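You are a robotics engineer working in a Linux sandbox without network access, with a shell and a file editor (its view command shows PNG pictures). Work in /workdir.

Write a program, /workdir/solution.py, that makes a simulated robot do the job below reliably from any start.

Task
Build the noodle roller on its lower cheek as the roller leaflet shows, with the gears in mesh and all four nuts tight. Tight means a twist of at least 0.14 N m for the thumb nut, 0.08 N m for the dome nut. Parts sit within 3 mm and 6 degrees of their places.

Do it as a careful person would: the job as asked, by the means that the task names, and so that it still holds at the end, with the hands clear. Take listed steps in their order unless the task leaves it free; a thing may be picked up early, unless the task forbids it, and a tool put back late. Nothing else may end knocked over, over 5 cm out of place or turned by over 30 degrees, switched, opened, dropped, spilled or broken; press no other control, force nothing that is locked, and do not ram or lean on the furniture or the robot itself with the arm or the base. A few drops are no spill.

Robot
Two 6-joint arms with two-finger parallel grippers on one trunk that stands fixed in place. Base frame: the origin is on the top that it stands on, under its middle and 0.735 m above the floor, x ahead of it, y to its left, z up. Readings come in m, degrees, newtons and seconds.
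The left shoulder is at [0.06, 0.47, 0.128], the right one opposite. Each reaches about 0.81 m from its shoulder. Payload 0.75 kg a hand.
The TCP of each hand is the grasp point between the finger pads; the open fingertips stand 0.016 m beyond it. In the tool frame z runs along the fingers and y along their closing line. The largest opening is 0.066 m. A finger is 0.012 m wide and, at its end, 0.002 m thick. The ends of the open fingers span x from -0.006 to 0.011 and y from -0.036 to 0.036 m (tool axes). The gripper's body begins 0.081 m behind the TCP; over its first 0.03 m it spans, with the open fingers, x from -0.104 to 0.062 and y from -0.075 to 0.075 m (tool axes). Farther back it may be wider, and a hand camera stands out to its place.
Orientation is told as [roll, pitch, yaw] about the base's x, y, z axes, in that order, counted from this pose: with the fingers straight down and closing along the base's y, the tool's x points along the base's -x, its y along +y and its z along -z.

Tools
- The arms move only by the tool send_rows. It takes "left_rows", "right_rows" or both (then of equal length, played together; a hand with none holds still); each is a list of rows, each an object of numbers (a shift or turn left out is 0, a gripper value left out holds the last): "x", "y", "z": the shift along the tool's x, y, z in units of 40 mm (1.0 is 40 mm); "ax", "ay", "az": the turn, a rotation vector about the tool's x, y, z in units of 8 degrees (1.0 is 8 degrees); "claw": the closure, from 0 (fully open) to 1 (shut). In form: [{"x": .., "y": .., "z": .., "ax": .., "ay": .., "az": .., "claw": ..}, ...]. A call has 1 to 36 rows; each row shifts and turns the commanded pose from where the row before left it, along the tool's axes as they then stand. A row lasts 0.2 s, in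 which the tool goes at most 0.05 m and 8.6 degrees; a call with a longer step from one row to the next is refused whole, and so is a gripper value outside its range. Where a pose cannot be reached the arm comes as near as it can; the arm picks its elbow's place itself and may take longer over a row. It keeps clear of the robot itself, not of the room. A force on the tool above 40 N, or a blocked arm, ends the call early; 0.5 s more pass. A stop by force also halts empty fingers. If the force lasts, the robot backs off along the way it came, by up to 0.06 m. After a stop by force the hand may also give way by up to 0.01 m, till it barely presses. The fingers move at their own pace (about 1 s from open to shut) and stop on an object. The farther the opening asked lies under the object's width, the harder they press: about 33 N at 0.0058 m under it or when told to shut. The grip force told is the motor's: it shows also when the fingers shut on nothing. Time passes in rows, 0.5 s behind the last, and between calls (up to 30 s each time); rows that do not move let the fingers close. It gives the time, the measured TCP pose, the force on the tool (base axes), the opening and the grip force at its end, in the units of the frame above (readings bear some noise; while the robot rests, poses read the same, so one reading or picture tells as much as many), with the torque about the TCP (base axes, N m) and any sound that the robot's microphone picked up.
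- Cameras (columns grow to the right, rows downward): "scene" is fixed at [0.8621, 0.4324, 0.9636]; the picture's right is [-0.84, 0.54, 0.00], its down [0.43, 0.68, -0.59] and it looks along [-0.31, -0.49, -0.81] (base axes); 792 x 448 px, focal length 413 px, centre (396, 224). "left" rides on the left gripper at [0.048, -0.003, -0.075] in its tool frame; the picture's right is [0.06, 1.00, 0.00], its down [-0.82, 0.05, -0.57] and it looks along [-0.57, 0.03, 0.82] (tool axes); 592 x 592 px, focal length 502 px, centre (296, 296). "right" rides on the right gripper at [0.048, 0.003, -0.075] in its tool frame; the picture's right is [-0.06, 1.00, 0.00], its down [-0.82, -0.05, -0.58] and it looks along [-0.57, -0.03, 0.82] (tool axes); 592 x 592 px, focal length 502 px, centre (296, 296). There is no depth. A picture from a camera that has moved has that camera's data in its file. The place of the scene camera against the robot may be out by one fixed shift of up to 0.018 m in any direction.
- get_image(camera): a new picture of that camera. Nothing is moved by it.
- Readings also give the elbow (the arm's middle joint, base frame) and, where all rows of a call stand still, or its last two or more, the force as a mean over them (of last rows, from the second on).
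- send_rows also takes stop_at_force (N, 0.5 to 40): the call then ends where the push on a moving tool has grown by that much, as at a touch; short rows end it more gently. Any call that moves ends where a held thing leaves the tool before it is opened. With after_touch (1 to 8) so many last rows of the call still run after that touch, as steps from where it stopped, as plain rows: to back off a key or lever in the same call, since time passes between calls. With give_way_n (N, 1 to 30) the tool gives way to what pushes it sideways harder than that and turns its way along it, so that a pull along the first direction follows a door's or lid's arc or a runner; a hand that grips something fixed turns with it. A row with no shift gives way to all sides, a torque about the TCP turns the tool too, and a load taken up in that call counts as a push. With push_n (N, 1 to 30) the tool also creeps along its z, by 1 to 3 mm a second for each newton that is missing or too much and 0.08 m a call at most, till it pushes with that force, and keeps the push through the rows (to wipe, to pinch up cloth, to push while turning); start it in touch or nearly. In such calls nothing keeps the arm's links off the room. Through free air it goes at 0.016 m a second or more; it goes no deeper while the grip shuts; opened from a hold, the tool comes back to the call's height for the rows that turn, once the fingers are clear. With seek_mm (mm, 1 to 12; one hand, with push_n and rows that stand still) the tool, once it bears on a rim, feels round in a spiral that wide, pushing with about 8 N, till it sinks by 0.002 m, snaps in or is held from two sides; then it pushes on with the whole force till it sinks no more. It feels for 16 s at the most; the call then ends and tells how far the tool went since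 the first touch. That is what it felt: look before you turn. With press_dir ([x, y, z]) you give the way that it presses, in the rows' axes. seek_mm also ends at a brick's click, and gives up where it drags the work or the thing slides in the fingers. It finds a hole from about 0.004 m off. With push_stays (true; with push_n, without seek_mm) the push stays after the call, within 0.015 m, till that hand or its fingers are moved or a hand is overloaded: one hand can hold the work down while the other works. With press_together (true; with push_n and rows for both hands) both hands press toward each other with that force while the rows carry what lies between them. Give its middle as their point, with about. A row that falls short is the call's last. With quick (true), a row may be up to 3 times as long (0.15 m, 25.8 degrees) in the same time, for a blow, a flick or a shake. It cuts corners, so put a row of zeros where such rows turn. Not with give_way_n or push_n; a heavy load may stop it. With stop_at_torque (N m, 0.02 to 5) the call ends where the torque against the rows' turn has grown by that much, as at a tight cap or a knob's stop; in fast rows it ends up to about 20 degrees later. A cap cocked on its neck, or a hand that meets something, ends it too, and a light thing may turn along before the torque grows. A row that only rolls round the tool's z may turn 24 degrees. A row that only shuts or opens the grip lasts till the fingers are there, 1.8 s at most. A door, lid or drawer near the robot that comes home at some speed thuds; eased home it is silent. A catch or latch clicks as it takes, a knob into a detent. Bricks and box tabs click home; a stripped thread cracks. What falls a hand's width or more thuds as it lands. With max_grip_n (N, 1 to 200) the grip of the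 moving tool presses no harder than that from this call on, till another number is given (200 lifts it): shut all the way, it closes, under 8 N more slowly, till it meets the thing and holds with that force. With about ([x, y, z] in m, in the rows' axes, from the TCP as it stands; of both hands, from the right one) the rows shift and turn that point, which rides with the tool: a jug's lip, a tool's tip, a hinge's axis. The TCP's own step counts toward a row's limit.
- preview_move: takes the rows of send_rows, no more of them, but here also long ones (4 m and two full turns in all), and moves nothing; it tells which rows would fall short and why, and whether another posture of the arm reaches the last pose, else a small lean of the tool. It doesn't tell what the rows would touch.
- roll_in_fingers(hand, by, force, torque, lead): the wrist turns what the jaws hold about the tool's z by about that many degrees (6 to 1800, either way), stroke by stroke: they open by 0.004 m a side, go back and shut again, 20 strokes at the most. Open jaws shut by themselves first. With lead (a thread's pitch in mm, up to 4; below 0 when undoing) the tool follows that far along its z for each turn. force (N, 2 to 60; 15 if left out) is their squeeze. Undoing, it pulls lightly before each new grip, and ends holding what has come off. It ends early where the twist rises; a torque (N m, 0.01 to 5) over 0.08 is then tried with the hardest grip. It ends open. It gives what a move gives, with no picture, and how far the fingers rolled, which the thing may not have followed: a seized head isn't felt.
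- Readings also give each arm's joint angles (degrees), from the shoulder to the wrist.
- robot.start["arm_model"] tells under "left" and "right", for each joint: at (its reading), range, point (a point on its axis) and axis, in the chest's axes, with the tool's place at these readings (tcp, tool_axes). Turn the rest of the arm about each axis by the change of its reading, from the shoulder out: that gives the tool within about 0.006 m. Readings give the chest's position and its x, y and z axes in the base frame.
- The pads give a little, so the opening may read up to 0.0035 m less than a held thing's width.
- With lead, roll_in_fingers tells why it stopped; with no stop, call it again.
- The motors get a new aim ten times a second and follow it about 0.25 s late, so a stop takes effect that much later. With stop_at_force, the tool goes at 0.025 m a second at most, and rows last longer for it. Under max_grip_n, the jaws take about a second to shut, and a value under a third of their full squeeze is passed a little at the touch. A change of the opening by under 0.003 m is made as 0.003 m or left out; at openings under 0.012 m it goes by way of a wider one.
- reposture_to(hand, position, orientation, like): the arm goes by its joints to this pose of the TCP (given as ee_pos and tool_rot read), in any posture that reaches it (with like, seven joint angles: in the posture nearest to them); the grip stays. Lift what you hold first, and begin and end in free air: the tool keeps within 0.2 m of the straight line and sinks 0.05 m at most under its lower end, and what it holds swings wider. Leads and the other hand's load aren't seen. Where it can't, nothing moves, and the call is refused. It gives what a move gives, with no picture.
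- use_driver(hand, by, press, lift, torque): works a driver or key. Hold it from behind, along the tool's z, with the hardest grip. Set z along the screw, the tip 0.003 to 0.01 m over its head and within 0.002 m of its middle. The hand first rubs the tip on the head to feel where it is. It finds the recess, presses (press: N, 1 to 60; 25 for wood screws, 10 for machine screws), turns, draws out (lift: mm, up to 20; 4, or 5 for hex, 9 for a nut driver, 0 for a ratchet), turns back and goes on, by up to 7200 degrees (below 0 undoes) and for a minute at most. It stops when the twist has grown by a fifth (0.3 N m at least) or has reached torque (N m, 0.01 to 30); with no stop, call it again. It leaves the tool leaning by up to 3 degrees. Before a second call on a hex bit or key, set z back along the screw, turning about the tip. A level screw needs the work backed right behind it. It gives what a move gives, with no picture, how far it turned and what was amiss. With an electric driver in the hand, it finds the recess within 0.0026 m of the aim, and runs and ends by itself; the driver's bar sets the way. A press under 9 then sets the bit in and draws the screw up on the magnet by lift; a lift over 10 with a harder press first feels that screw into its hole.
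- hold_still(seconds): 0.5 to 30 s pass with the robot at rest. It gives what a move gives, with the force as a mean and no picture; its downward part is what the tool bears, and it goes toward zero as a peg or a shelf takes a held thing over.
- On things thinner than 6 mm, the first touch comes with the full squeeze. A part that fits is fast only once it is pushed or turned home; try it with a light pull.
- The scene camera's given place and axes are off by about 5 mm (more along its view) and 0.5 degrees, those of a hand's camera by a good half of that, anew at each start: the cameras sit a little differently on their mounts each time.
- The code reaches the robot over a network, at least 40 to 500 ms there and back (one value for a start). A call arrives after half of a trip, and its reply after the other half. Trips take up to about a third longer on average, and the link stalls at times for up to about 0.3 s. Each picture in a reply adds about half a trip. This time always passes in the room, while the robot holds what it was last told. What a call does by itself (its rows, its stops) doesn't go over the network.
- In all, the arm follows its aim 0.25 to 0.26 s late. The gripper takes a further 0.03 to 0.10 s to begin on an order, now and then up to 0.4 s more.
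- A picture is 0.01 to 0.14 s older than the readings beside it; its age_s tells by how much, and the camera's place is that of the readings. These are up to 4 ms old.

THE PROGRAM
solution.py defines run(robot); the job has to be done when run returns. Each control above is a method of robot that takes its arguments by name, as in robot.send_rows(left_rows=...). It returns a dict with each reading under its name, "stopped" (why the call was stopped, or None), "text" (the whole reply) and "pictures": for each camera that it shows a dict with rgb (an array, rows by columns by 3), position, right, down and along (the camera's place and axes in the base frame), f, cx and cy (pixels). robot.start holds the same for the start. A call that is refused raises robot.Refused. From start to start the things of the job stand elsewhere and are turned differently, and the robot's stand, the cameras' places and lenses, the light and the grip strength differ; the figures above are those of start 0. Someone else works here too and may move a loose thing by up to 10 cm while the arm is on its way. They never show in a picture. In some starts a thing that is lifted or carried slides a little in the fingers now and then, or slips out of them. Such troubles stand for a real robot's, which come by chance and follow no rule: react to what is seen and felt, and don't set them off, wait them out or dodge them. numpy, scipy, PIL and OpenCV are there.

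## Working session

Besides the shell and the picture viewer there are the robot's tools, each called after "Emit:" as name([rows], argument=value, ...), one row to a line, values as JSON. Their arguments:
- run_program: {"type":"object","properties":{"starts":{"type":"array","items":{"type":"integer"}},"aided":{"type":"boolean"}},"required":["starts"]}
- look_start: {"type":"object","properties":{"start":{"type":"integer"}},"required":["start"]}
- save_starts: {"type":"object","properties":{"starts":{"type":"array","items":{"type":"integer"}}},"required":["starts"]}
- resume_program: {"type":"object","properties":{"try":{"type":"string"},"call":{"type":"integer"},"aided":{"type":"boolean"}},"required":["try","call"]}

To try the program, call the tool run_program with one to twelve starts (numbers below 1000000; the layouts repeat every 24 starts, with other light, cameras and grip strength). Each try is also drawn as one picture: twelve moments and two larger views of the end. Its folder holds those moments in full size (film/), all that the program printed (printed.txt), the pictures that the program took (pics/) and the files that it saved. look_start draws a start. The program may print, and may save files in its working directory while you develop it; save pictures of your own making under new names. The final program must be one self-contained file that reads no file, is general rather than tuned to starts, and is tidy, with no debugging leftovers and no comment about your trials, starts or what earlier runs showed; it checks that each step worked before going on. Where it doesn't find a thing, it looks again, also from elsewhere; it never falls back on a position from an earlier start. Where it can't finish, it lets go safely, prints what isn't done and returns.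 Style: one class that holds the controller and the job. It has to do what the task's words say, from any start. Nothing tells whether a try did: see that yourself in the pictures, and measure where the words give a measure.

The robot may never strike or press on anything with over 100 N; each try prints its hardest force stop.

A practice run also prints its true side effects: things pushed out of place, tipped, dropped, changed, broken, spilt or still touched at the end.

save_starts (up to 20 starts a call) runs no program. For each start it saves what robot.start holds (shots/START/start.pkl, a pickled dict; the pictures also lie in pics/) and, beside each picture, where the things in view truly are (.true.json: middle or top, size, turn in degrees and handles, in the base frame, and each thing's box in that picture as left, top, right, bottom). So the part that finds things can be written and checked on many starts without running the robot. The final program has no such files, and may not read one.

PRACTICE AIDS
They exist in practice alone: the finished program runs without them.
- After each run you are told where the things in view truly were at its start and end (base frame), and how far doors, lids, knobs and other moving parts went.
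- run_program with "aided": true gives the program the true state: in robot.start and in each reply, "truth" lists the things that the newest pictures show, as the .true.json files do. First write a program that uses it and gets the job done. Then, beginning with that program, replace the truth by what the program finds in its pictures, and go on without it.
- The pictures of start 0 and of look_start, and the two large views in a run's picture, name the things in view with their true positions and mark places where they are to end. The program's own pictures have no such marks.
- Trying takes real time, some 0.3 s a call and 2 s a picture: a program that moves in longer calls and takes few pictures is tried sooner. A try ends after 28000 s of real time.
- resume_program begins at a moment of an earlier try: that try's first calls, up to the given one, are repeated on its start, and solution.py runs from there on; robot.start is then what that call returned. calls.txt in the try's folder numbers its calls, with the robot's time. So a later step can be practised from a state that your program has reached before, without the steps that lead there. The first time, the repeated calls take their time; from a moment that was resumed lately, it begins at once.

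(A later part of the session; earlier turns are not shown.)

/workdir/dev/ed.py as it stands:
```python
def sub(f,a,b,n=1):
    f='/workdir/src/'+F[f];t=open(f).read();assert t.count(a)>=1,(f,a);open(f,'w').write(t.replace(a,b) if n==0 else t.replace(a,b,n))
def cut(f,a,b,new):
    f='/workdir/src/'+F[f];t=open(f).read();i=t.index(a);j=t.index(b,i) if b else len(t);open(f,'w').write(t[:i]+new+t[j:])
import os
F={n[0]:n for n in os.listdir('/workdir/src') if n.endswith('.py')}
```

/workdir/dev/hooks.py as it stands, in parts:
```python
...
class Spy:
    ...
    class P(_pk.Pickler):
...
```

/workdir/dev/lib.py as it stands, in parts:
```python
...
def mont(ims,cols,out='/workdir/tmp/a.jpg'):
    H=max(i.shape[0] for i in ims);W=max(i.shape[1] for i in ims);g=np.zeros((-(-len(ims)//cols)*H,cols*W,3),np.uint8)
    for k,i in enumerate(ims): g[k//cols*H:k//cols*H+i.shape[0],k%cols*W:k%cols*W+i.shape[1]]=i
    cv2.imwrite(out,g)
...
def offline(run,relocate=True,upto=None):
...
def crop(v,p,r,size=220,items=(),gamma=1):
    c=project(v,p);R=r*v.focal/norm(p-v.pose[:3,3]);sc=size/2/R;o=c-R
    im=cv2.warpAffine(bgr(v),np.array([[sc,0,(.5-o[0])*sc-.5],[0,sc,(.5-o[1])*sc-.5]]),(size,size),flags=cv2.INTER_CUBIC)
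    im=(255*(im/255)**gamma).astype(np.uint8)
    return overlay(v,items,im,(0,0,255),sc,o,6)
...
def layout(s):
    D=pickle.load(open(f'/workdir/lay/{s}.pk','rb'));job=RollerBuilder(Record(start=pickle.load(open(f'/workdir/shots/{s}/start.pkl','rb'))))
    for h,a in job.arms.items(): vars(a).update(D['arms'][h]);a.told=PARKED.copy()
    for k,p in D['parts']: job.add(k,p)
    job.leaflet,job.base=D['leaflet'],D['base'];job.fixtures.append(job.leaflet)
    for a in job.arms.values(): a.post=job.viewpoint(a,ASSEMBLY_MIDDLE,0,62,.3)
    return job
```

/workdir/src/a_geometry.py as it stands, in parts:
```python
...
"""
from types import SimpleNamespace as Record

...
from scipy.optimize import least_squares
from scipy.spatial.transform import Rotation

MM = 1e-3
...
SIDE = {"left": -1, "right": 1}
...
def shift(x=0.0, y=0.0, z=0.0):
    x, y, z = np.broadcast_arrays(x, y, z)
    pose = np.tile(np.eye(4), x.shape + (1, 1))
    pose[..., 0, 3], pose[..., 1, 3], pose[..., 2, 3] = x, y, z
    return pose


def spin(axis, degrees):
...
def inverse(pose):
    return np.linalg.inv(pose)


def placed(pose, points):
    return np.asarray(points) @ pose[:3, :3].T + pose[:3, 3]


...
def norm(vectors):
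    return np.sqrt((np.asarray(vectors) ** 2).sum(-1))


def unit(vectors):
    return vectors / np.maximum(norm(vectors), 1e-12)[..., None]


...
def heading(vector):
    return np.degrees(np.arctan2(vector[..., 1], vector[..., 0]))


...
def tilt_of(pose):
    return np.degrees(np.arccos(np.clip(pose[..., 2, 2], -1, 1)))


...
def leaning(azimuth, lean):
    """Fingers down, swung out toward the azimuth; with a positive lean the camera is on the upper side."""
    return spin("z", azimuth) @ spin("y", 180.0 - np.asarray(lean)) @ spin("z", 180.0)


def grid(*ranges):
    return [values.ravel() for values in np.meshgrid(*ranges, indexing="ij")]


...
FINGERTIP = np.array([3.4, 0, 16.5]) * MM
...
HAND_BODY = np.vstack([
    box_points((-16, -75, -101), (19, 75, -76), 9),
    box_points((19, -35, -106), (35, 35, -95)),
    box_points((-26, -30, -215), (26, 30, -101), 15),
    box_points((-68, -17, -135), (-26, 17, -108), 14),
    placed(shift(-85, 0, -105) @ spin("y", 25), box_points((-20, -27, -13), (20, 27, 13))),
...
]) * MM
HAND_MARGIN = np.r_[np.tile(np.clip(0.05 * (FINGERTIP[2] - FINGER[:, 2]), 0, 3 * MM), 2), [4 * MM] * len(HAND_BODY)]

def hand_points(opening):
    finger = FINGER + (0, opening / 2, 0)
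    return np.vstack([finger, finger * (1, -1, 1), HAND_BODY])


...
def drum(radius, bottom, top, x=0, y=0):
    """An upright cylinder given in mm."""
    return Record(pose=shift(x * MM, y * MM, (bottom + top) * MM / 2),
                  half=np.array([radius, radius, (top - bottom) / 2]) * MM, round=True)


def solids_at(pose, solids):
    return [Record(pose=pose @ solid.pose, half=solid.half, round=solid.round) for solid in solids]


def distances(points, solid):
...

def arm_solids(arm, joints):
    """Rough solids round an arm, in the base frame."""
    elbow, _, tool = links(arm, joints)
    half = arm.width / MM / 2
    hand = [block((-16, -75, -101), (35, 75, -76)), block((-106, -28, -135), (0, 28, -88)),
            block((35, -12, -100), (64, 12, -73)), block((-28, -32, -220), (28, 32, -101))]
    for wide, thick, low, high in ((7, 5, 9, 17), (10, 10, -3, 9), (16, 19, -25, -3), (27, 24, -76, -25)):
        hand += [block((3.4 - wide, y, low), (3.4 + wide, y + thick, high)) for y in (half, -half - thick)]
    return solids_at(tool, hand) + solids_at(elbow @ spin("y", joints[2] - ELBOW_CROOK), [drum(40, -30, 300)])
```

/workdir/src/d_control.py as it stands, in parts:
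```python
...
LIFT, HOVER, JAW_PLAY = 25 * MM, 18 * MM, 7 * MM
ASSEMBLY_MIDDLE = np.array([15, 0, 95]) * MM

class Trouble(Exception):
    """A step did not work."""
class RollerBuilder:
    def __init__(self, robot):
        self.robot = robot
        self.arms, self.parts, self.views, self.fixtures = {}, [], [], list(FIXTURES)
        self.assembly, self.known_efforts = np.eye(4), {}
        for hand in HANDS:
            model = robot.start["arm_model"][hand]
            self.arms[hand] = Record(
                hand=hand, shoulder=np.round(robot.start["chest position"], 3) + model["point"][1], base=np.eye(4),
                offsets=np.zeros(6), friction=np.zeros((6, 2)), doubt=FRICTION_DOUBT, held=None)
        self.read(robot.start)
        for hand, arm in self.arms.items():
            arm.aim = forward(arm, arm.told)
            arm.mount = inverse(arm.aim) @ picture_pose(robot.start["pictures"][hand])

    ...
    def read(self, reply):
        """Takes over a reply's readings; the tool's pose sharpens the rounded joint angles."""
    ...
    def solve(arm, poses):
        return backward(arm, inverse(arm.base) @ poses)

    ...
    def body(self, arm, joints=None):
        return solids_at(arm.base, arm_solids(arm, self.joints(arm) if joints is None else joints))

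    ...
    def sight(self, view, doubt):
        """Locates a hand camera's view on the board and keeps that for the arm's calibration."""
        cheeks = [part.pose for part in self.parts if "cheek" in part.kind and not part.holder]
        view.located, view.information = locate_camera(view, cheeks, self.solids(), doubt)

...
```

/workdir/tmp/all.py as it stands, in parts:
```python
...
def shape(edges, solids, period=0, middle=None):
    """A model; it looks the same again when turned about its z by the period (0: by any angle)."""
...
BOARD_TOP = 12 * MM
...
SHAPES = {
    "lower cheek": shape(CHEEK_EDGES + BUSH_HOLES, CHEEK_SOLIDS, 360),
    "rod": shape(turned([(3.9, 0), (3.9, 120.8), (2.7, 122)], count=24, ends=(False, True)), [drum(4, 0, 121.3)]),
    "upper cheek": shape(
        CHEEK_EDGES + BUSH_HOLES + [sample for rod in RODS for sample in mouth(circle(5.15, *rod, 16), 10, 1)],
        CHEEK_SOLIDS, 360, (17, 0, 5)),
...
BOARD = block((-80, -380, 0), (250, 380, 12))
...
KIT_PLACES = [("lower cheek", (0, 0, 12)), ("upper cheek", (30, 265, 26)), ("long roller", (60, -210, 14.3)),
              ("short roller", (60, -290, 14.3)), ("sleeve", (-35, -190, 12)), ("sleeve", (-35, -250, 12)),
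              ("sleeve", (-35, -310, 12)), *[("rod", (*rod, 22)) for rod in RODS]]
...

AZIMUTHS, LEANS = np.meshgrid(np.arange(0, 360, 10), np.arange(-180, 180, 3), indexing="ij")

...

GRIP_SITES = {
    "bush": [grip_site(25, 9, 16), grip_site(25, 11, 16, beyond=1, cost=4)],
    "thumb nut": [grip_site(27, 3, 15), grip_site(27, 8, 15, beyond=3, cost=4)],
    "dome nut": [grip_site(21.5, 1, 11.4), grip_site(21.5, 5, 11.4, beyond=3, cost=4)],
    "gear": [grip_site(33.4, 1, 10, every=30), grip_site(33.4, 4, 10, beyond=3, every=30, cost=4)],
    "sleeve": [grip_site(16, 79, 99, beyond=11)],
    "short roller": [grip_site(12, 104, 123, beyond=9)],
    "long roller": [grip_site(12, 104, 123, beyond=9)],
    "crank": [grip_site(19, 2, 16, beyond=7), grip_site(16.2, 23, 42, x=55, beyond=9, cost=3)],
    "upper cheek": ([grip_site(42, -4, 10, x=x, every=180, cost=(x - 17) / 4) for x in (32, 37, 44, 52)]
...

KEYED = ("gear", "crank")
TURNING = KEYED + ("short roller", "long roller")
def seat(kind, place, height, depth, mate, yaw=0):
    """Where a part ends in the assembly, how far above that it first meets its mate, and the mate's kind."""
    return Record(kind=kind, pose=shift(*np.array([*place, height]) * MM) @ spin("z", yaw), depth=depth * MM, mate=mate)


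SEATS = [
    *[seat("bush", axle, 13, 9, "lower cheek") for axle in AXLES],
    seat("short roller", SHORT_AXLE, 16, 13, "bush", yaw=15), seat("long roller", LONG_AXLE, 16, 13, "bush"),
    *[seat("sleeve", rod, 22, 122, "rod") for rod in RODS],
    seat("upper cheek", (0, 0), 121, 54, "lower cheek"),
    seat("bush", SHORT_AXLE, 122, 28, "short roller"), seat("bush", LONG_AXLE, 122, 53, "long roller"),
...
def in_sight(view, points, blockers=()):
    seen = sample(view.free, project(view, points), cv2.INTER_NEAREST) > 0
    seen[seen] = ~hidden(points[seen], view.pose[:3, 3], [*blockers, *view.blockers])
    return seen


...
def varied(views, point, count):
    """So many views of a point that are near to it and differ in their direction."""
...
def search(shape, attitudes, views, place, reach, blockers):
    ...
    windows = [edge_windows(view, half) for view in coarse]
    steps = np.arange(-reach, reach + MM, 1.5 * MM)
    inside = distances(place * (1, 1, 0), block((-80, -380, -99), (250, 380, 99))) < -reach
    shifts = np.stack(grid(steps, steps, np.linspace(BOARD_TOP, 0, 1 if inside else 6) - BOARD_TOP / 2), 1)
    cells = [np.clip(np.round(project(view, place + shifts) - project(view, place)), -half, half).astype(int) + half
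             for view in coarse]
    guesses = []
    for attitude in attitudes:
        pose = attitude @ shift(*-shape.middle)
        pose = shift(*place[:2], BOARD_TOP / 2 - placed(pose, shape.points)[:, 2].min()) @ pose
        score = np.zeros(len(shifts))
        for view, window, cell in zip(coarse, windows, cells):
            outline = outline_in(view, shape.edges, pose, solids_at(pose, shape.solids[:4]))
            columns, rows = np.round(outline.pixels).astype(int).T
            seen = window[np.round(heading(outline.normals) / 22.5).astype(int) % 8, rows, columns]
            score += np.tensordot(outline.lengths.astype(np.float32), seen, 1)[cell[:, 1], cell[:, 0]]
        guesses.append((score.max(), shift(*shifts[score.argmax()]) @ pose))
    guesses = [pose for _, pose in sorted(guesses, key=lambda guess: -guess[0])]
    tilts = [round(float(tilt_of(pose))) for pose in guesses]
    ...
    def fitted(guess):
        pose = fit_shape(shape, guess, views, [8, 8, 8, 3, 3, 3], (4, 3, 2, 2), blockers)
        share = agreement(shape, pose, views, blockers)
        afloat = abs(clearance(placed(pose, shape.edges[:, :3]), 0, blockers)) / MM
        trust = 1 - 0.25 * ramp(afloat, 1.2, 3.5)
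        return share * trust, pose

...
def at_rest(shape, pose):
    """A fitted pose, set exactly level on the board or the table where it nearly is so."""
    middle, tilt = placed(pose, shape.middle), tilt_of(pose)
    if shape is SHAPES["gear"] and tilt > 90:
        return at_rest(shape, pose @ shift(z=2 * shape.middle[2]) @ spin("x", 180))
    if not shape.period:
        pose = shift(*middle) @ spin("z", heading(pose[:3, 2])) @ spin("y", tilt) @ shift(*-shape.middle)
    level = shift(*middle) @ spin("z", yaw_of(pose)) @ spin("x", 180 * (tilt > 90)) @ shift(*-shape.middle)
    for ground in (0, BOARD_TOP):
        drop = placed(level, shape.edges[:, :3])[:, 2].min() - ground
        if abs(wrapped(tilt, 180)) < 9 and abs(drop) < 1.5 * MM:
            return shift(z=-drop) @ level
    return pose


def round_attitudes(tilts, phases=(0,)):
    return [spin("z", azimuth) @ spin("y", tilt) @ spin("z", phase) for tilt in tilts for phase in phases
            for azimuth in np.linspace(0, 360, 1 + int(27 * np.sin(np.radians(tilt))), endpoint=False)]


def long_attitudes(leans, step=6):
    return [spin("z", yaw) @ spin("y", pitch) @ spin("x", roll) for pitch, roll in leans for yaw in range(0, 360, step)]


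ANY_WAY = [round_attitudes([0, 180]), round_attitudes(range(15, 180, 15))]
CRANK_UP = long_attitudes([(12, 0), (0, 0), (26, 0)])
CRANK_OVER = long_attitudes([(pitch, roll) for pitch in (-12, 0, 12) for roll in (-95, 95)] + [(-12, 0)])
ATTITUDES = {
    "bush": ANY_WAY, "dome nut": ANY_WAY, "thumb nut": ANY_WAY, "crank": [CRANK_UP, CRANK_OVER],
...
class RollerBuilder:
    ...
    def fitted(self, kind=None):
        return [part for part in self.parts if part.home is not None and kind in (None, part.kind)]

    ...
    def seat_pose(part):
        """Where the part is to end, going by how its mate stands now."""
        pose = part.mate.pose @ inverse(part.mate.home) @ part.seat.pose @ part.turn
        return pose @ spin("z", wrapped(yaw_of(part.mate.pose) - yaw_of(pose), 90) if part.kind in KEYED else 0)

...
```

```bash
cd /workdir && kill -- -$(cat /tmp/bash_jobs.1000/1a51f0293fe7/pid); cp -r src src_ctx4; cat > src/f_planning.py <<'E'

    # ------------------------------------------------------------ choosing grips

    def stance(self, arm, tools, opening, solids, rise):
        """Joint angles for tool poses that the hand has to leave straight upward, and what speaks against each."""
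        joints, raised = self.solve(arm, tools), self.solve(arm, shift(z=rise) @ tools)
        margin = np.minimum(self.margin(arm, joints), self.margin(arm, raised))
        slope, upward = np.abs(tools[:, 2, 1]), tools[:, 2, 2]
        lowest = (tools[:, 2, :3] @ HAND_CORNERS.T).min(1) + tools[:, 2, 3]
        cost = 25 / (np.abs(margin) + 3) + 12 * slope + 4 * (1 + upward)
        cost[(margin < 0) | (slope > 0.5) | (upward > 0.1) | (lowest < 2 * MM)] = np.inf
        return Record(arm=arm, joints=joints, cost=cost, opening=opening, solids=solids, crowding={})

    def crowding(self, stance, index):
        """What the things around add to the cost of one of a stance's poses."""
        if index not in stance.crowding:
            hand = stance.arm, stance.joints[index], stance.solids, stance.opening
            room = self.room(*hand, caution=3.5)
            free = room > 0 or (room > -0.012 and self.room(*hand, caution=0.5) > 0)
            stance.crowding[index] = -0.5 * min(room, 0) / MM if free else np.inf
        return stance.crowding[index]

    def easiest(self, stance, bound=np.inf):
        """The cost and the number of a stance's best pose; the number is None if no cost is under the bound."""
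        best = None
        for index in np.argsort(stance.cost):
            if stance.cost[index] >= bound:
                break
            if stance.cost[index] + self.crowding(stance, index) < bound:
                bound, best = stance.cost[index] + stance.crowding[index], index
        return bound, best

    def grips(self, arm, part, site, pose, rise):
        """The stance for a site's grips, with the part in a pose."""
        key = arm.hand, id(site), pose.tobytes()
        if key not in self.stances:
            other, solids = self.other(arm), self.solids(part) + solids_at(pose, part.shape.solids)
            watcher = self.body(other, other.post) if rise > LIFT else []
            self.stances[key] = self.stance(arm, pose @ site.tools, site.width + JAW_PLAY, solids + watcher, rise)
        return self.stances[key]

    def transfer(self, part, start, goal=None, bound=np.inf):
        """The best way to bring a part to a pose, or else to its seat, in one grip; None if none is under the bound."""
        end, rise = (self.seat_pose(part), part.seat.depth + HOVER) if goal is None else (goal, LIFT)
        turns, plan = np.arange(0, 360, part.shape.period or 10), None
        for site, arm in product(GRIP_SITES[part.kind], self.arms.values()):
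            take = self.grips(arm, part, site, start, LIFT)
            first = np.flatnonzero(take.cost + site.cost < bound)
            if not len(first):
                continue
            put = self.grips(arm, part, site, end, rise)
            first, turn = grid(first, turns)
            last = (first + turn * len(AZIMUTHS) // 360) % len(AZIMUTHS)
            costs = (take.cost + site.cost)[first] + put.cost[last] + abs(take.joints[first] - put.joints[last])[:, 5] / 80
            for k in np.argsort(costs):
                if costs[k] >= bound:
                    break
                known = costs[k] + put.crowding.get(last[k], 0)
                if known < bound and known + self.crowding(take, first[k]) < bound:
                    cost = costs[k] + take.crowding[first[k]] + self.crowding(put, last[k])
                    if cost < bound:
                        bound, plan = cost, Record(cost=cost, part=part, arm=arm, site=site, tool=site.tools[first[k]],
                                                   turn=spin("z", turn[k]), goal=goal)
        return plan

    def free_spots(self, part):
        """Roomy places on the board: one handy for each arm, and one for both."""
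        x, y = grid(np.arange(-0.03, 0.205, 0.01), np.arange(-0.33, 0.335, 0.01))
        spots, cramped = np.c_[x, y, np.full_like(x, BOARD_TOP)], 0
        things = [solid for solid in self.solids(part) if solid is not self.fixtures[0]]
        for height, wanted, weight in ((0.005, part.shape.radius + 0.03, 10), (0.11, 0.095, 2)):
            room = np.min([distances(spots + (0, 0, height), solid) for solid in things], axis=0)
            cramped += weight * np.maximum(wanted - room, 0)
        far = [abs(norm((spots - placed(arm.base, arm.shoulder))[:, :2]) - 0.45) for arm in self.arms.values()]
        return spots[np.unique([(cramped + strain).argmin() for strain in (*far, np.maximum(*far))])]

    def resting_places(self, part):
        """Poses in which the part can be set down, each with the upright pose at the same place."""
        own = [shift(*np.array(place) * MM) for kind, place in KIT_PLACES if kind == part.kind and kind != "sleeve"]
        places = [(pose, pose) for pose in own]
        for spot in self.free_spots(part):
            poses = [resting(part.shape, attitude, spot) for attitude in RESTS[part.kind]]
            places += [(pose, (own + poses)[0]) for pose in poses]
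        return sorted(places, key=lambda place: tilt_of(place[0]) > 45)

    def choose(self, seat):
        """The next move toward filling a seat: straight there, or to where the part can be gripped better."""
        self.stances, best = {}, Record(cost=90.0, part=None)
        parts = [part for part in self.parts if part.kind == seat.kind and part.home is None]
        for part in parts:
            part.seat, part.turn = seat, np.eye(4)
            part.mate = min(self.fitted(seat.mate), key=lambda mate: norm((mate.home - seat.pose)[:3, 3]))
            best = self.transfer(part, part.pose, None, best.cost) or best
        for part in parts:
            for goal, upright in self.resting_places(part) if best.cost > REGRIP_COST + 5 else []:
                lying = tilt_of(goal) > 45
                allowed = best.cost - REGRIP_COST * (1 + lying)
                first = self.transfer(part, part.pose, goal, allowed - 2)
                for end, more in [(None, 0)] + lying * [(upright, 2 * REGRIP_COST)] if first else []:
                    second = self.transfer(part, goal, end, allowed - first.cost - more)
                    if second:
                        first.cost += second.cost + more + best.cost - allowed
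                        best = first
                        break
        if best.part is None:
            raise Trouble(f"no {seat.kind} is found within reach")
        return best

    # ------------------------------------------------------------ choosing how to turn nuts

    def rolled(self, arm, tool, angle):
        """Joint angles for a tool pose, but with the wrist rolled clockwise to an angle."""
        joints = self.solve(arm, tool)
        joints[..., 5] = SIDE[arm.hand] * angle + arm.offsets[5]
        return joints

    def sweep(self, arm, tool, opening, solids):
        """The wrist angles between which a hand can roll farthest without touching anything."""
        angles, best, first = np.arange(-160, 161, 8), (0, 0), None
        for angle in angles:
            if self.room(arm, self.rolled(arm, tool, angle), solids, opening, caution=0.5) < 0.5 * MM:
                first = None
            elif first is None:
                first = angle
            elif angle - first > best[1] - best[0]:
                best = first, angle
        return best

    def nut_stances(self, nut):
        """Ways to stand over the seated nut as upright as an arm's reach allows, the best first."""
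        thread, stances = THREADS[nut.kind], []
        centre = placed(self.seat_pose(nut), (0, 0, thread.middle))
        for arm, swing in product(self.arms.values(), (0, -25, 25, -50, 50)):
            leans = np.arange(0, 46)
            tools = leaning(heading(centre - placed(arm.base, arm.shoulder)) + swing, leans) @ shift(z=-NUT_DEPTH)
            raised = self.rolled(arm, shift(*centre) @ shift(z=LIFT) @ tools, 0)
            for index in np.flatnonzero(self.margin(arm, raised) > 0)[:1]:
                first, last = self.sweep(arm, shift(*centre) @ tools[index], thread.opening, self.solids(nut))
                if last > first:
                    cost = leans[index] + 1000 / (last - first) + abs(swing) / 50
                    stances.append(Record(cost=cost, arm=arm, tool=tools[index], lean=leans[index]))
        return sorted(stances, key=lambda stance: stance.cost)

    def crank_grip(self, stance, nut):
        """A grip on the crank's knob for the other hand, clear of the one that rolls over the nut; or None."""
        (crank,), site, arm = self.fitted("crank"), GRIP_SITES["crank"][1], stance.arm
        tool = shift(*placed(self.seat_pose(nut), (0, 0, THREADS[nut.kind].middle))) @ stance.tool
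        solids = self.solids() + solids_at(tool, ROLLING_HAND) + self.body(arm, self.solve(arm, tool))[-1:]
        holds = self.stance(self.other(arm), crank.pose @ site.tools, site.width + JAW_PLAY, solids, LIFT)
        _, index = self.easiest(holds)
        return None if index is None else site.tools[index]
E
cat > tmp/e.py <<'E'
exec(open('dev/ed.py').read())
sub('a','from types import','from collections import Counter\nfrom itertools import product\nfrom types import')
sub('a','from scipy.spatial.transform','from scipy.spatial import ConvexHull\nfrom scipy.spatial.transform')
sub('a','HAND_MARGIN = ','HAND_CORNERS = HAND_BODY[ConvexHull(HAND_BODY).vertices]\nHAND_MARGIN = ')
sub('a','''def arm_solids(arm, joints):''','''ROLLING_HAND = [drum(42, -220, -135), drum(110, -135, -88), drum(80, -88, -73), drum(46, -73, -40), drum(40, -40, -20),
                drum(34, -20, -3), drum(25, -3, 17)]


def arm_solids(arm, joints):''')
cut('b','AZIMUTHS, LEANS = ','GRIP_SITES = ','''AZIMUTHS, LEANS = grid(np.arange(0, 360, 10), np.arange(-180, 180, 3))


def grip_site(width, low, high, x=0, y=0, beyond=5, every=10, first=0, cost=0.0):
    """Tool poses in a part's frame that take an upright band of it, for each azimuth and lean.

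    Those from which the hand's camera does not see the part's foot cost more.
    """
    sine, cosine = np.sin(np.radians(LEANS)), np.cos(np.radians(LEANS))
    height = np.where(cosine > 0.4, low + 1 + 5 * np.abs(sine), (low + high) / 2 - min(4, (high - low) / 2 - 2) * cosine)
    tools = (shift(x * MM, y * MM) @ spin("z", AZIMUTHS) @ shift(beyond * sine * MM, 0, height * MM)
             @ leaning(0, LEANS) @ shift(*-FINGERTIP))
    foot = inverse(tools @ shift(0.048, 0, -0.075) @ spin("y", -35))[:, :3, 3]
    cost = cost + 0.2 * np.maximum(np.degrees(np.arccos(unit(foot)[:, 2])) - 22, 0)
    return Record(width=width * MM, tools=tools, centre=np.array([x, y, (low + high) / 2]) * MM,
                  cost=np.where((AZIMUTHS - first) % every, np.inf, cost))


''')
sub('b','''KEYED = ("gear", "crank")''','''THREADS = {"thumb nut": Record(pitch=1.25 * MM, middle=9.5 * MM, opening=34 * MM, torque=0.14),
           "dome nut": Record(pitch=1.0 * MM, middle=6 * MM, opening=29 * MM, torque=0.08)}
NUT_DEPTH = 13 * MM
KEYED = ("gear", "crank")''')
sub('c','''def round_attitudes(''','''def resting(shape, attitude, place):
    """The pose of a part that rests in an attitude with its middle over a place."""
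    pose = attitude @ shift(*-shape.middle)
    return shift(*place) @ shift(z=-placed(pose, shape.edges[:, :3])[:, 2].min()) @ pose


def round_attitudes(''')
sub('c','''        pose = attitude @ shift(*-shape.middle)
        pose = shift(*place[:2], BOARD_TOP / 2 - placed(pose, shape.points)[:, 2].min()) @ pose
''','''        pose = resting(shape, attitude, (*place[:2], BOARD_TOP / 2))
''')
cut('c','ATTITUDES = {',None,'''LYING = [long_attitudes([(90, 0)], 4), long_attitudes([(82, 0), (98, 0)], 4)]
ATTITUDES = {
    "bush": ANY_WAY, "dome nut": ANY_WAY, "thumb nut": ANY_WAY, "crank": [CRANK_UP, CRANK_OVER],
    "gear": [round_attitudes([0], (0, 7.5, 15, 22.5)), round_attitudes([15, 30, 45, 60, 75, 90], (0, 10, 20))],
    "sleeve": [[np.eye(4)] + LYING[0][:45], LYING[1][:90]], "short roller": LYING, "long roller": LYING,
    "upper cheek": [long_attitudes([(0, 0)], 3), long_attitudes([(10, 0), (-10, 0), (0, 8), (0, -8)])],
}
MATERIALS = {"red": ["upper cheek"], "white": ["gear"], "black": ["sleeve", "thumb nut"], "brass": ["bush", "dome nut"],
             "steel": ["crank", "long roller", "short roller"]}
ON_SIDE = long_attitudes([(90, 0)], 30)
RESTS = {**dict.fromkeys(["bush", "thumb nut", "dome nut", "sleeve"], [np.eye(4)] + ON_SIDE),
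         "gear": [np.eye(4), spin("x", 180)], "crank": long_attitudes([(11, 0), (0, 89), (0, -89)], 30),
         "short roller": ON_SIDE, "long roller": ON_SIDE, "upper cheek": [np.eye(4)]}
''')
sub('d','self.assembly, self.known_efforts = np.eye(4), {}','self.assembly, self.stances, self.in_work = np.eye(4), {}, None')
sub('d','ASSEMBLY_MIDDLE = ','REGRIP_COST = 8.0\nASSEMBLY_MIDDLE = ')
E
python3 tmp/e.py; grep -n "def arm_solids" -B6 src/a_geometry.py | head -12
cat > tmp/pl.py <<'E'
exec(open('/workdir/dev/lib.py').read())
def lean(T): return int(round((180-tilt_of(T))*np.sign(T[2,0])))
for s in map(int,sys.argv[1:]):
    job=layout(s);t=time.time();o=[]
    for st in SEATS:
        try:
            for k in range(4):
                pl=job.choose(st);p=pl.part
                if pl.goal is None: break
                o.append(f'[{st.kind[:2]} t{tilt_of(p.pose):.0f}>{tilt_of(pl.goal):.0f} {pl.cost:.0f}{pl.arm.hand[0]}{lean(p.pose@pl.tool)}/{lean(pl.goal@pl.turn@pl.tool)}]');p.pose=at_rest(p.shape,pl.goal@pl.turn)
            if pl.cost>7 or k: o.append(f'{st.kind[:2]}{pl.cost:.0f}{pl.arm.hand[0]}{lean(pl.tool)}')
        except Trouble:
            o.append(st.kind.upper()+'!');p=next((p for p in job.parts if p.kind==st.kind and p.home is None),None)
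            if p is None: continue
        p.pose=p.home=st.pose
        if st.kind in THREADS:
            N=job.nut_stances(p)
            for n in N[:1] if st.kind!='dome nut' else N:
                c=placed(st.pose,(0,0,THREADS[st.kind].middle));a,b=job.sweep(n.arm,shift(*c)@n.tool,THREADS[st.kind].opening,job.solids(p));o.append(f'N{n.arm.hand[0]}{n.lean}/{b-a}')
                if st.kind=='dome nut':
                    g=job.crank_grip(n,p);o.append('H%s'%(None if g is None else lean(g)))
                    if g is not None: break
    print(s,*o,'%.0fs'%(time.time()-t),flush=True)
E
export OMP_NUM_THREADS=1; timeout 500 python3 tmp/pl.py 0 2 6 > tmp/o0 & timeout 500 python3 tmp/pl.py 1 3 14 > tmp/o1; wait; sort -n tmp/o0 tmp/o1
```

```text
261-
262-
263-ROLLING_HAND = [drum(42, -220, -135), drum(110, -135, -88), drum(80, -88, -73), drum(46, -73, -40), drum(40, -40, -20),
264-                drum(34, -20, -3), drum(25, -3, 17)]
265-
266-
267:def arm_solids(arm, joints):Traceback (most recent call last):
  File "/workdir/tmp/pl.py", line 8, in <module>
    pl=job.choose(st);p=pl.part
  File "/workdir/tmp/all.py", line 1446, in choose
    for end, more in [(None, 0)] + lying * [(upright, 2 * REGRIP_COST)] if first else []:
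                                   ~~~~~~^~~~~~~~~~~~~~~~~~~~~~~~~~~~~~
TypeError: can't multiply sequence by non-int of type 'numpy.bool'
Traceback (most recent call last):
  File "/workdir/tmp/pl.py", line 8, in <module>
    pl=job.choose(st);p=pl.part
  File "/workdir/tmp/all.py", line 1446, in choose
    for end, more in [(None, 0)] + lying * [(upright, 2 * REGRIP_COST)] if first else []:
                                   ~~~~~~^~~~~~~~~~~~~~~~~~~~~~~~~~~~~~
TypeError: can't multiply sequence by non-int of type 'numpy.bool'
```

```bash
cd /workdir && cat > tmp/e.py <<'E'
exec(open('dev/ed.py').read())
sub('f','lying = tilt_of(goal) > 45','lying = int(tilt_of(goal) > 45)')
sub('c','"gear": [np.eye(4), spin("x", 180)],','"gear": [np.eye(4)],')
sub('c','if shape is SHAPES["gear"] and tilt > 90:','if tilt > 90 and (shape is SHAPES["gear"] or shape is SHAPES["upper cheek"]):')
E
python3 tmp/e.py
export OMP_NUM_THREADS=1; timeout 500 python3 tmp/pl.py 0 2 6 > tmp/o0 & timeout 500 python3 tmp/pl.py 1 3 14 > tmp/o1; wait; sort -n tmp/o0 tmp/o1
```

```text
0 bu11r-27 lo7r51 up14l48 bu10l-54 [bu t75>90 25r-33/-18] bu4r48 th8l54 Nr25/48 Nl24/56 th14l-54 Nr1/320 ge11l-51 CRANK! Nr18/80 H81 27s
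1 bu11r-45 lo8r45 sl10r48 sl8r63 up12l39 [bu t73>90 25r-38/-21] bu4r54 Nr34/40 Nl16/320 [th t180>90 30l30/-60] th8l45 Nr9/320 ge15r-57 cr17l-54 Nr26/72 HNone Nr29/88 HNone Nl28/72 HNone Nr29/80 H60 35s
2 bu9r-48 lo8r42 sl9r48 sl8r54 up12l39 Nr32/40 Nl16/320 [th t180>90 26l30/-60] th6l54 Nr7/320 cr11l-39 Nr24/72 HNone Nr27/80 HNone Nr27/80 H69 29s
3 lo7r48 up11l-33 Nr14/320 Nl9/320 Nr0/320 CRANK! do7r-48 Nr12/320 H72 32s
6 lo7r48 up10l-27 BUSH! Nr16/320 Nl3/320 Nr0/320 ge9r-45 [cr t12>11 22l15/14] cr9l-33 [do t177>90 24l-45/42] do4l45 Nr14/128 H72 42s
14 lo9r42 up9l-12 Nl4/320 Nl0/320 [th t180>90 29l30/-60] th5l51 Nl9/320 cr8l-15 Nl0/320 H78 32s
```

```bash
cd /workdir && cat > tmp/e.py <<'E'
exec(open('dev/ed.py').read())
cut('b','    height = np.where(cosine > 0.4','    tools = (shift(x * MM','''    height = (low + high) / 2 - np.clip(2 * cosine, -1, 1) * ((high - low) / 2 - 1.2 - 5 * np.abs(sine))
''')
sub('b','"sleeve": [grip_site(16, 79, 99, beyond=11)],','"sleeve": [grip_site(16, 79, 99, beyond=11), grip_site(16, 76, 99, beyond=3.5, cost=3)],')
sub('b','grip_site(16.2, 23, 42, x=55, beyond=9, cost=3)],','''grip_site(16.2, 23, 42, x=55, beyond=9, cost=3),
              grip_site(16.2, 21, 42, x=55, beyond=3.5, cost=4)],''')
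sub('b','''    return Record(width=width * MM, tools=tools, centre=np.array([x, y, (low + high) / 2]) * MM,
''','''    return Record(width=width * MM, tools=tools, centre=np.array([x, y, (low + high) / 2]) * MM,
                  blindness=0.2 * np.maximum(np.degrees(np.arccos(unit(foot)[:, 2])) - 22, 0),
''')
sub('b','''    cost = cost + 0.2 * np.maximum(np.degrees(np.arccos(unit(foot)[:, 2])) - 22, 0)
''','')
sub('b',"Those from which the hand's camera does not see the part's foot cost more.","Their blindness tells how far the part's foot is out of the hand camera's sight.")
sub('f','''            first = np.flatnonzero(take.cost + site.cost < bound)
''','''            costs = take.cost + site.cost + site.blindness * (goal is None)
            first = np.flatnonzero(costs < bound)
''')
sub('f','costs = (take.cost + site.cost)[first] + put','costs = costs[first] + put')
sub('f','''shift(*centre) @ shift(z=LIFT) @ tools, 0)''','''shift(*centre) @ shift(z=10 * MM) @ tools @ shift(z=-HOVER), 0)''')
E
python3 tmp/e.py
export OMP_NUM_THREADS=1; timeout 560 python3 tmp/pl.py 0 4 6 8 10 12 16 18 20 22 2 > tmp/o0 & timeout 560 python3 tmp/pl.py 3 5 7 9 11 13 15 19 21 23 1 > tmp/o1; wait; sort -n tmp/o0 tmp/o1
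```

```text
0 bu11r-27 lo7r51 up14l48 bu10l-54 [bu t75>90 25r-30/-15] bu4r48 th8l54 Nr23/56 Nl23/56 th14l-54 Nr1/320 ge11l-51 [cr t88>11 29l40/-49] cr10l-36 Nr17/80 H81 28s
1 bu11r-45 lo8r45 sl10r48 sl8r63 up12l42 [bu t73>90 26r-35/-18] bu4r54 Nr32/40 Nl15/320 [th t180>90 28l-42/48] th8l45 Nr9/320 ge15r-57 cr17l-54 Nr27/88 H63 25s
2 bu9r-48 lo8r42 sl9r48 sl8r54 up12l42 Nr30/40 Nl15/320 [th t180>90 26l-48/42] th5l54 Nr7/320 cr11l-39 Nr25/88 H69 24s
3 lo7r48 up11l-33 Nr14/320 Nl9/320 Nr0/320 CRANK! do7r-51 Nr12/320 H72 35s
4 bu11r-48 lo8r39 up10l-15 [bu t180>90 26r39/-51] bu5r-51 Nl13/320 Nl0/320 Nr7/320 ge9l-36 ge9l-63 Nl4/320 H75 21s
5 lo7r51 up10l-27 [bu t180>90 25r-48/42] bu4r42 Nr16/320 Nl3/320 th7r-51 Nr0/320 cr9r-30 Nr13/96 H75 25s
6 lo7r48 up10l-27 [bu t180>90 26r36/-54] bu6r-48 Nr15/320 Nl3/320 Nr0/320 ge8r42 [cr t12>11 22l15/14] cr9l-33 [do t177>90 24l-45/42] do4l45 Nr13/320 H72 46s
7 lo8r42 sl8r57 up10l-18 Nl15/320 Nl0/320 Nr2/320 Nl8/320 H75 23s
8 bu11r-48 lo8r48 sl8r45 sl8r66 up10l-27 Nl24/56 Nl2/320 Nr8/320 ge14r-51 [cr t11>11 20l-22/-23] cr5l24 Nl15/104 H72 22s
9 lo7r48 up12l42 Nr14/320 Nr17/104 Nr0/320 cr10l-36 Nr12/320 H75 21s
10 up11l-36 Nr2/320 Nr5/320 Nr0/320 ge8l-54 Nr0/320 H75 28s
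11 lo7r21 up10l-21 Nr10/320 Nl0/320 Nr0/320 [cr t89>89 34l31/31] cr8l48 Nr8/320 H72 32s
12 bu10r-45 lo8r51 sl7r45 up11l36 Nr27/48 Nl11/320 Nr4/320 [do t180>90 24l-48/42] do4l45 Nr22/88 H72 25s
13 lo7r51 up11l-30 Nr9/320 Nl6/320 Nr0/320 cr8l-33 Nr7/320 H75 35s
15 bu10r-48 lo7r48 up11l-33 [bu t180>90 25r-48/42] bu4r39 Nr10/320 Nl9/320 Nr0/320 cr13l39 Nr7/320 H78 28s
16 bu9r-45 lo8r45 sl7l54 sl10r51 up10l-21 bu15r-57 Nl21/64 Nl0/320 Nr7/320 cr10l39 Nl12/320 H75 16s
18 bu9r-48 lo7r48 up11l36 Nr9/320 Nl11/320 th15l-57 Nr0/320 [cr t12>11 25l-27/-28] cr12l42 Nr6/320 H75 37s
19 lo7r51 up11l-30 [bu t180>90 25r-48/42] bu4r42 Nr12/320 Nl5/320 Nr0/320 [cr t90>89 39l-34/-35] cr7l45 Nr10/248 H75 42s
20 bu11r-45 lo9r42 sl9l54 sl16r57 up10l-21 Nl18/72 Nl0/320 Nr13/320 ge9l-30 ge11l-54 cr10l36 Nl9/240 H78 24s
21 bu10r-39 lo8r45 up11l-33 Nr23/56 Nl7/320 Nr1/320 [cr t12>11 28r-41/-42] cr11r-27 Nr21/104 H63 41s
22 bu11l-45 lo8r39 sl8l63 up9l-12 Nl11/320 Nl0/320 Nr6/320 ge16l-78 cr11l36 Nl3/320 H75 23s
23 bu10r-3 lo8r42 sl8r66 up11l-30 Nr19/64 Nl5/320 Nr0/320 ge22l-66 GEAR! cr10l-45 do8l-84 Nl18/96 H72 34s
```

```bash
cd /workdir && cat > tmp/t.py <<'E'
exec(open('/workdir/dev/lib.py').read())
ims=[]
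for s,k in ((3,'crank'),(23,'gear'),(22,'gear')):
    job=layout(s);V=offline(f'runs/010_start{s}',False).views
    for p in job.parts:
        if p.kind==k and tilt_of(p.pose)>20:
            c=placed(p.pose,p.shape.middle);print(s,k,c*1e3,p.pose[:3,:3].T.ravel(),[norm((c-placed(a.base,a.shoulder))[:2]).round(2) for a in job.arms.values()])
            for site in GRIP_SITES[k]: print([ (lambda st:job.easiest(Record(**{**vars(st),'cost':st.cost+site.cost}))[0])(job.grips(a,p,site,p.pose,LIFT)) for a in job.arms.values()])
            for v in varied([v for v in V if in_sight(v,c[None])[0]],c,3): ims.append(crop(v,c,.07,300,[(k,p.pose)]))
mont(ims,6)
E
python3 tmp/t.py
```

```text
3 crank [244.92 132.63  19.07] [ 0.61  0.77 -0.18  0.25  0.02  0.97  0.75 -0.64 -0.18] [np.float64(0.71), np.float64(0.83)]
[inf, inf]
[inf, inf]
[inf, inf]
23 gear [254.68 -41.35  14.56] [ 0.46  0.8  -0.38 -0.62  0.6   0.51  0.63  0.    0.78] [np.float64(0.83), np.float64(0.73)]
[inf, inf]
[inf, inf]
23 gear [262.88 204.36  12.03] [ 0.5   0.84 -0.22 -0.77  0.54  0.34  0.41 -0.    0.91] [np.float64(0.73), np.float64(0.91)]
[np.float64(3.8817568696311584), inf]
[np.float64(7.695337199183505), inf]
22 gear [257.49  12.67  14.09] [ 0.23  0.96 -0.15 -0.82  0.28  0.51  0.53  0.    0.85] [np.float64(0.74), np.float64(0.79)]
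[np.float64(9.983090783540224), inf]
[np.float64(12.37476404045365), inf]
```

View /workdir/tmp/a.jpg

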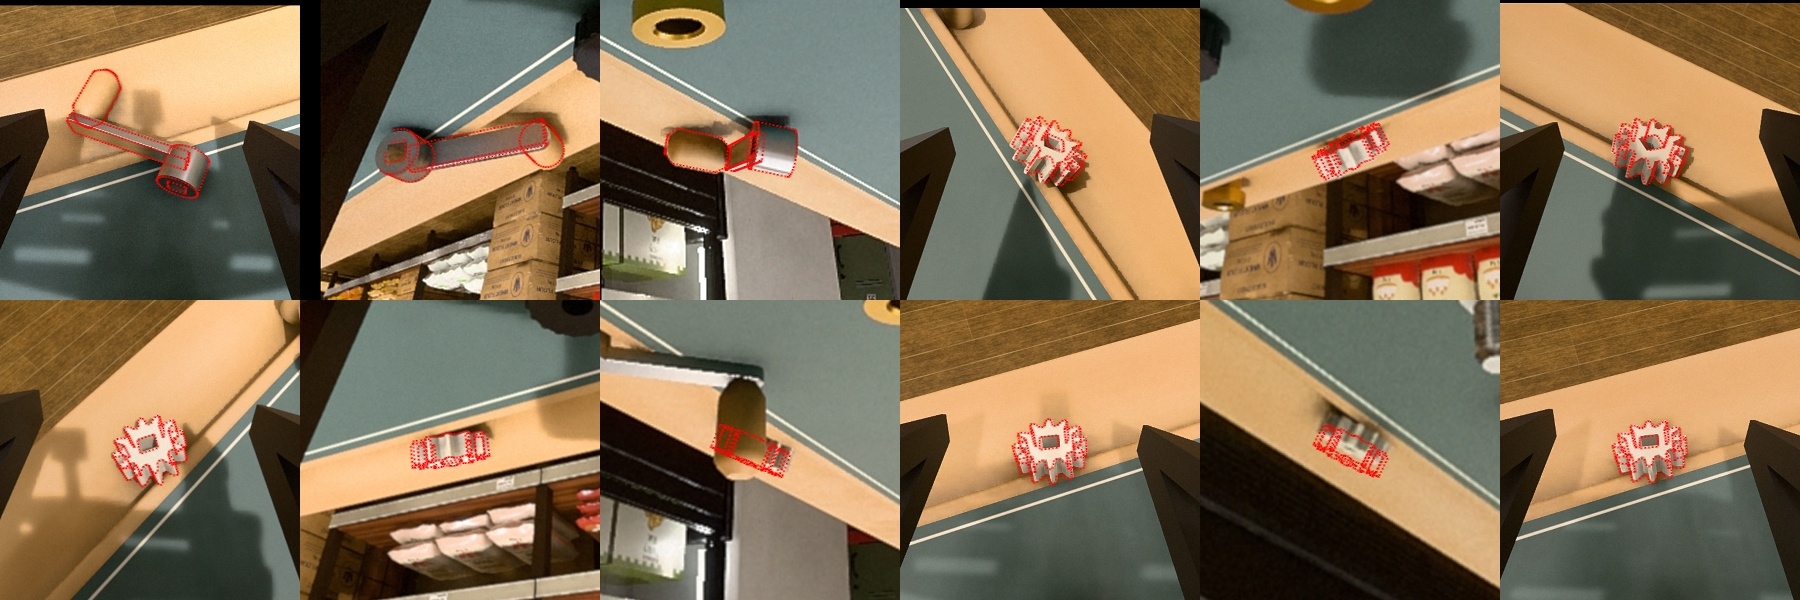

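```bash
cd /workdir && cat > tmp/t.py <<'E'
exec(open('/workdir/dev/lib.py').read())
for s,k,h,S in ((3,'crank','left',[grip_site(19,0,11,beyond=3)]),(23,'gear','right',[grip_site(33.4,0,10,beyond=3)])):
    job=layout(s);a=job.arms[h];p=[p for p in job.parts if p.kind==k and tilt_of(p.pose)>30][0]
    job.parts=[p]
    for site in GRIP_SITES[k]+S:
        st=job.grips(a,p,site,p.pose,LIFT);I=np.flatnonzero(np.isfinite(st.cost+site.cost));R=[]
        for i in I:
            T=p.pose@site.tools[i];P=placed(T,hand_points(st.opening));r=[(P[:,2]-HAND_MARGIN/2).min(),(distances(P,BOARD)-HAND_MARGIN/2).min(),min((distances(P,q)-HAND_MARGIN/2).min() for q in solids_at(p.pose,p.shape.solids))]
            R.append((job.room(a,st.joints[i],st.solids,st.opening,caution=.5)*1e3,AZIMUTHS[i],LEANS[i],st.cost[i],T[2,1],*np.array(r)*1e3))
        print(s,len(I));print(np.array(sorted(R)[::-1][:3]))
E
python3 tmp/t.py
```

```text
3 70
[[  -0.7   110.   -147.      5.67    0.16   12.86    0.86   -0.7 ]
 [  -0.7   110.   -150.      8.55    0.16   12.95    0.95   -0.7 ]
 [  -0.8   110.   -141.      4.61    0.16   12.74    0.74   -0.8 ]]
3 31
[[  -1.13  100.   -150.      4.58   -0.01   -0.34   -0.23   -1.13]
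 [  -1.41  100.   -153.      4.27   -0.01   -0.14   -1.41   -0.83]
 [  -1.47  100.   -147.      5.56   -0.01   -0.52    0.94   -1.47]]
3 30
[[  -0.71  100.   -156.      5.77   -0.01    2.29   -0.39   -0.71]
 [  -0.95  100.   -153.      4.24   -0.01    2.32    1.05   -0.95]
 [  -0.95   90.   -153.      6.77   -0.18    0.26    3.95   -0.95]]
3 73
[[   2.41  110.   -150.      9.34    0.16   15.78    3.78    2.41]
 [   2.38  120.   -132.      8.66    0.33   14.38    2.38    2.67]
 [   2.25  110.   -147.      5.83    0.16   15.87    3.87    2.25]]
23 8
[[  1.65 330.    75.     7.64  -0.25   4.46   1.65   4.75]
 [  0.64 330.    78.     6.73  -0.25   4.13   0.64   4.75]
 [  0.64 150.   -78.     7.21   0.25   4.13   0.64   4.75]]
23 9
[[  3.77 330.    75.     7.59  -0.25   7.35   3.77   4.82]
 [  2.68 150.   -78.     7.05   0.25   6.91   2.68   4.82]
 [  2.68 330.    78.     6.62  -0.25   6.91   2.68   4.82]]
23 32
[[  2.09 160.   -72.    11.33   0.35   3.28   2.09   4.82]
 [  1.54 170.   -72.    10.95   0.43   1.54   1.98   4.82]
 [  1.5  160.   -75.     8.07   0.35   3.02   1.5    4.79]]
```

```bash
cd /workdir && cat > tmp/t.py <<'E'
exec(open('/workdir/dev/lib.py').read())
job=layout(23);a=job.arms['right'];p=[p for p in job.parts if p.kind=='gear' and tilt_of(p.pose)>30][0]
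site=GRIP_SITES['gear'][1];st=job.grips(a,p,site,p.pose,LIFT)
for i in np.flatnonzero(np.isfinite(st.cost+site.cost)):
    print(LEANS[i],job.crowding(st,i),job.room(a,st.joints[i],st.solids,st.opening,caution=3.5),[(q.kind,q.pose[:3,3]*1e3,round(r*1e3,1)) for q in job.parts for r in [job.room(a,st.joints[i],solids_at(q.pose,q.shape.solids),st.opening,caution=.5)] if r<0])
E
python3 tmp/t.py
```

```text
-90 inf -0.014851056864844427 [('long roller', array([  60. , -210. ,   14.3]), np.float64(-14.9))]
-87 inf -0.017711367883412033 [('long roller', array([  60. , -210. ,   14.3]), np.float64(-17.7))]
-84 inf -0.019051222233621583 [('long roller', array([  60. , -210. ,   14.3]), np.float64(-19.1))]
-81 inf -0.018892283295111917 [('long roller', array([  60. , -210. ,   14.3]), np.float64(-18.9))]
-78 inf -0.01755766027019202 [('long roller', array([  60. , -210. ,   14.3]), np.float64(-17.6))]
75 inf -0.017580454016053904 [('long roller', array([  60. , -210. ,   14.3]), np.float64(-17.6))]
78 inf -0.018435191816013004 [('long roller', array([  60. , -210. ,   14.3]), np.float64(-18.4))]
81 inf -0.019137918707524685 [('long roller', array([  60. , -210. ,   14.3]), np.float64(-19.1))]
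84 inf -0.019728857722971352 [('long roller', array([  60. , -210. ,   14.3]), np.float64(-18.4))]
```

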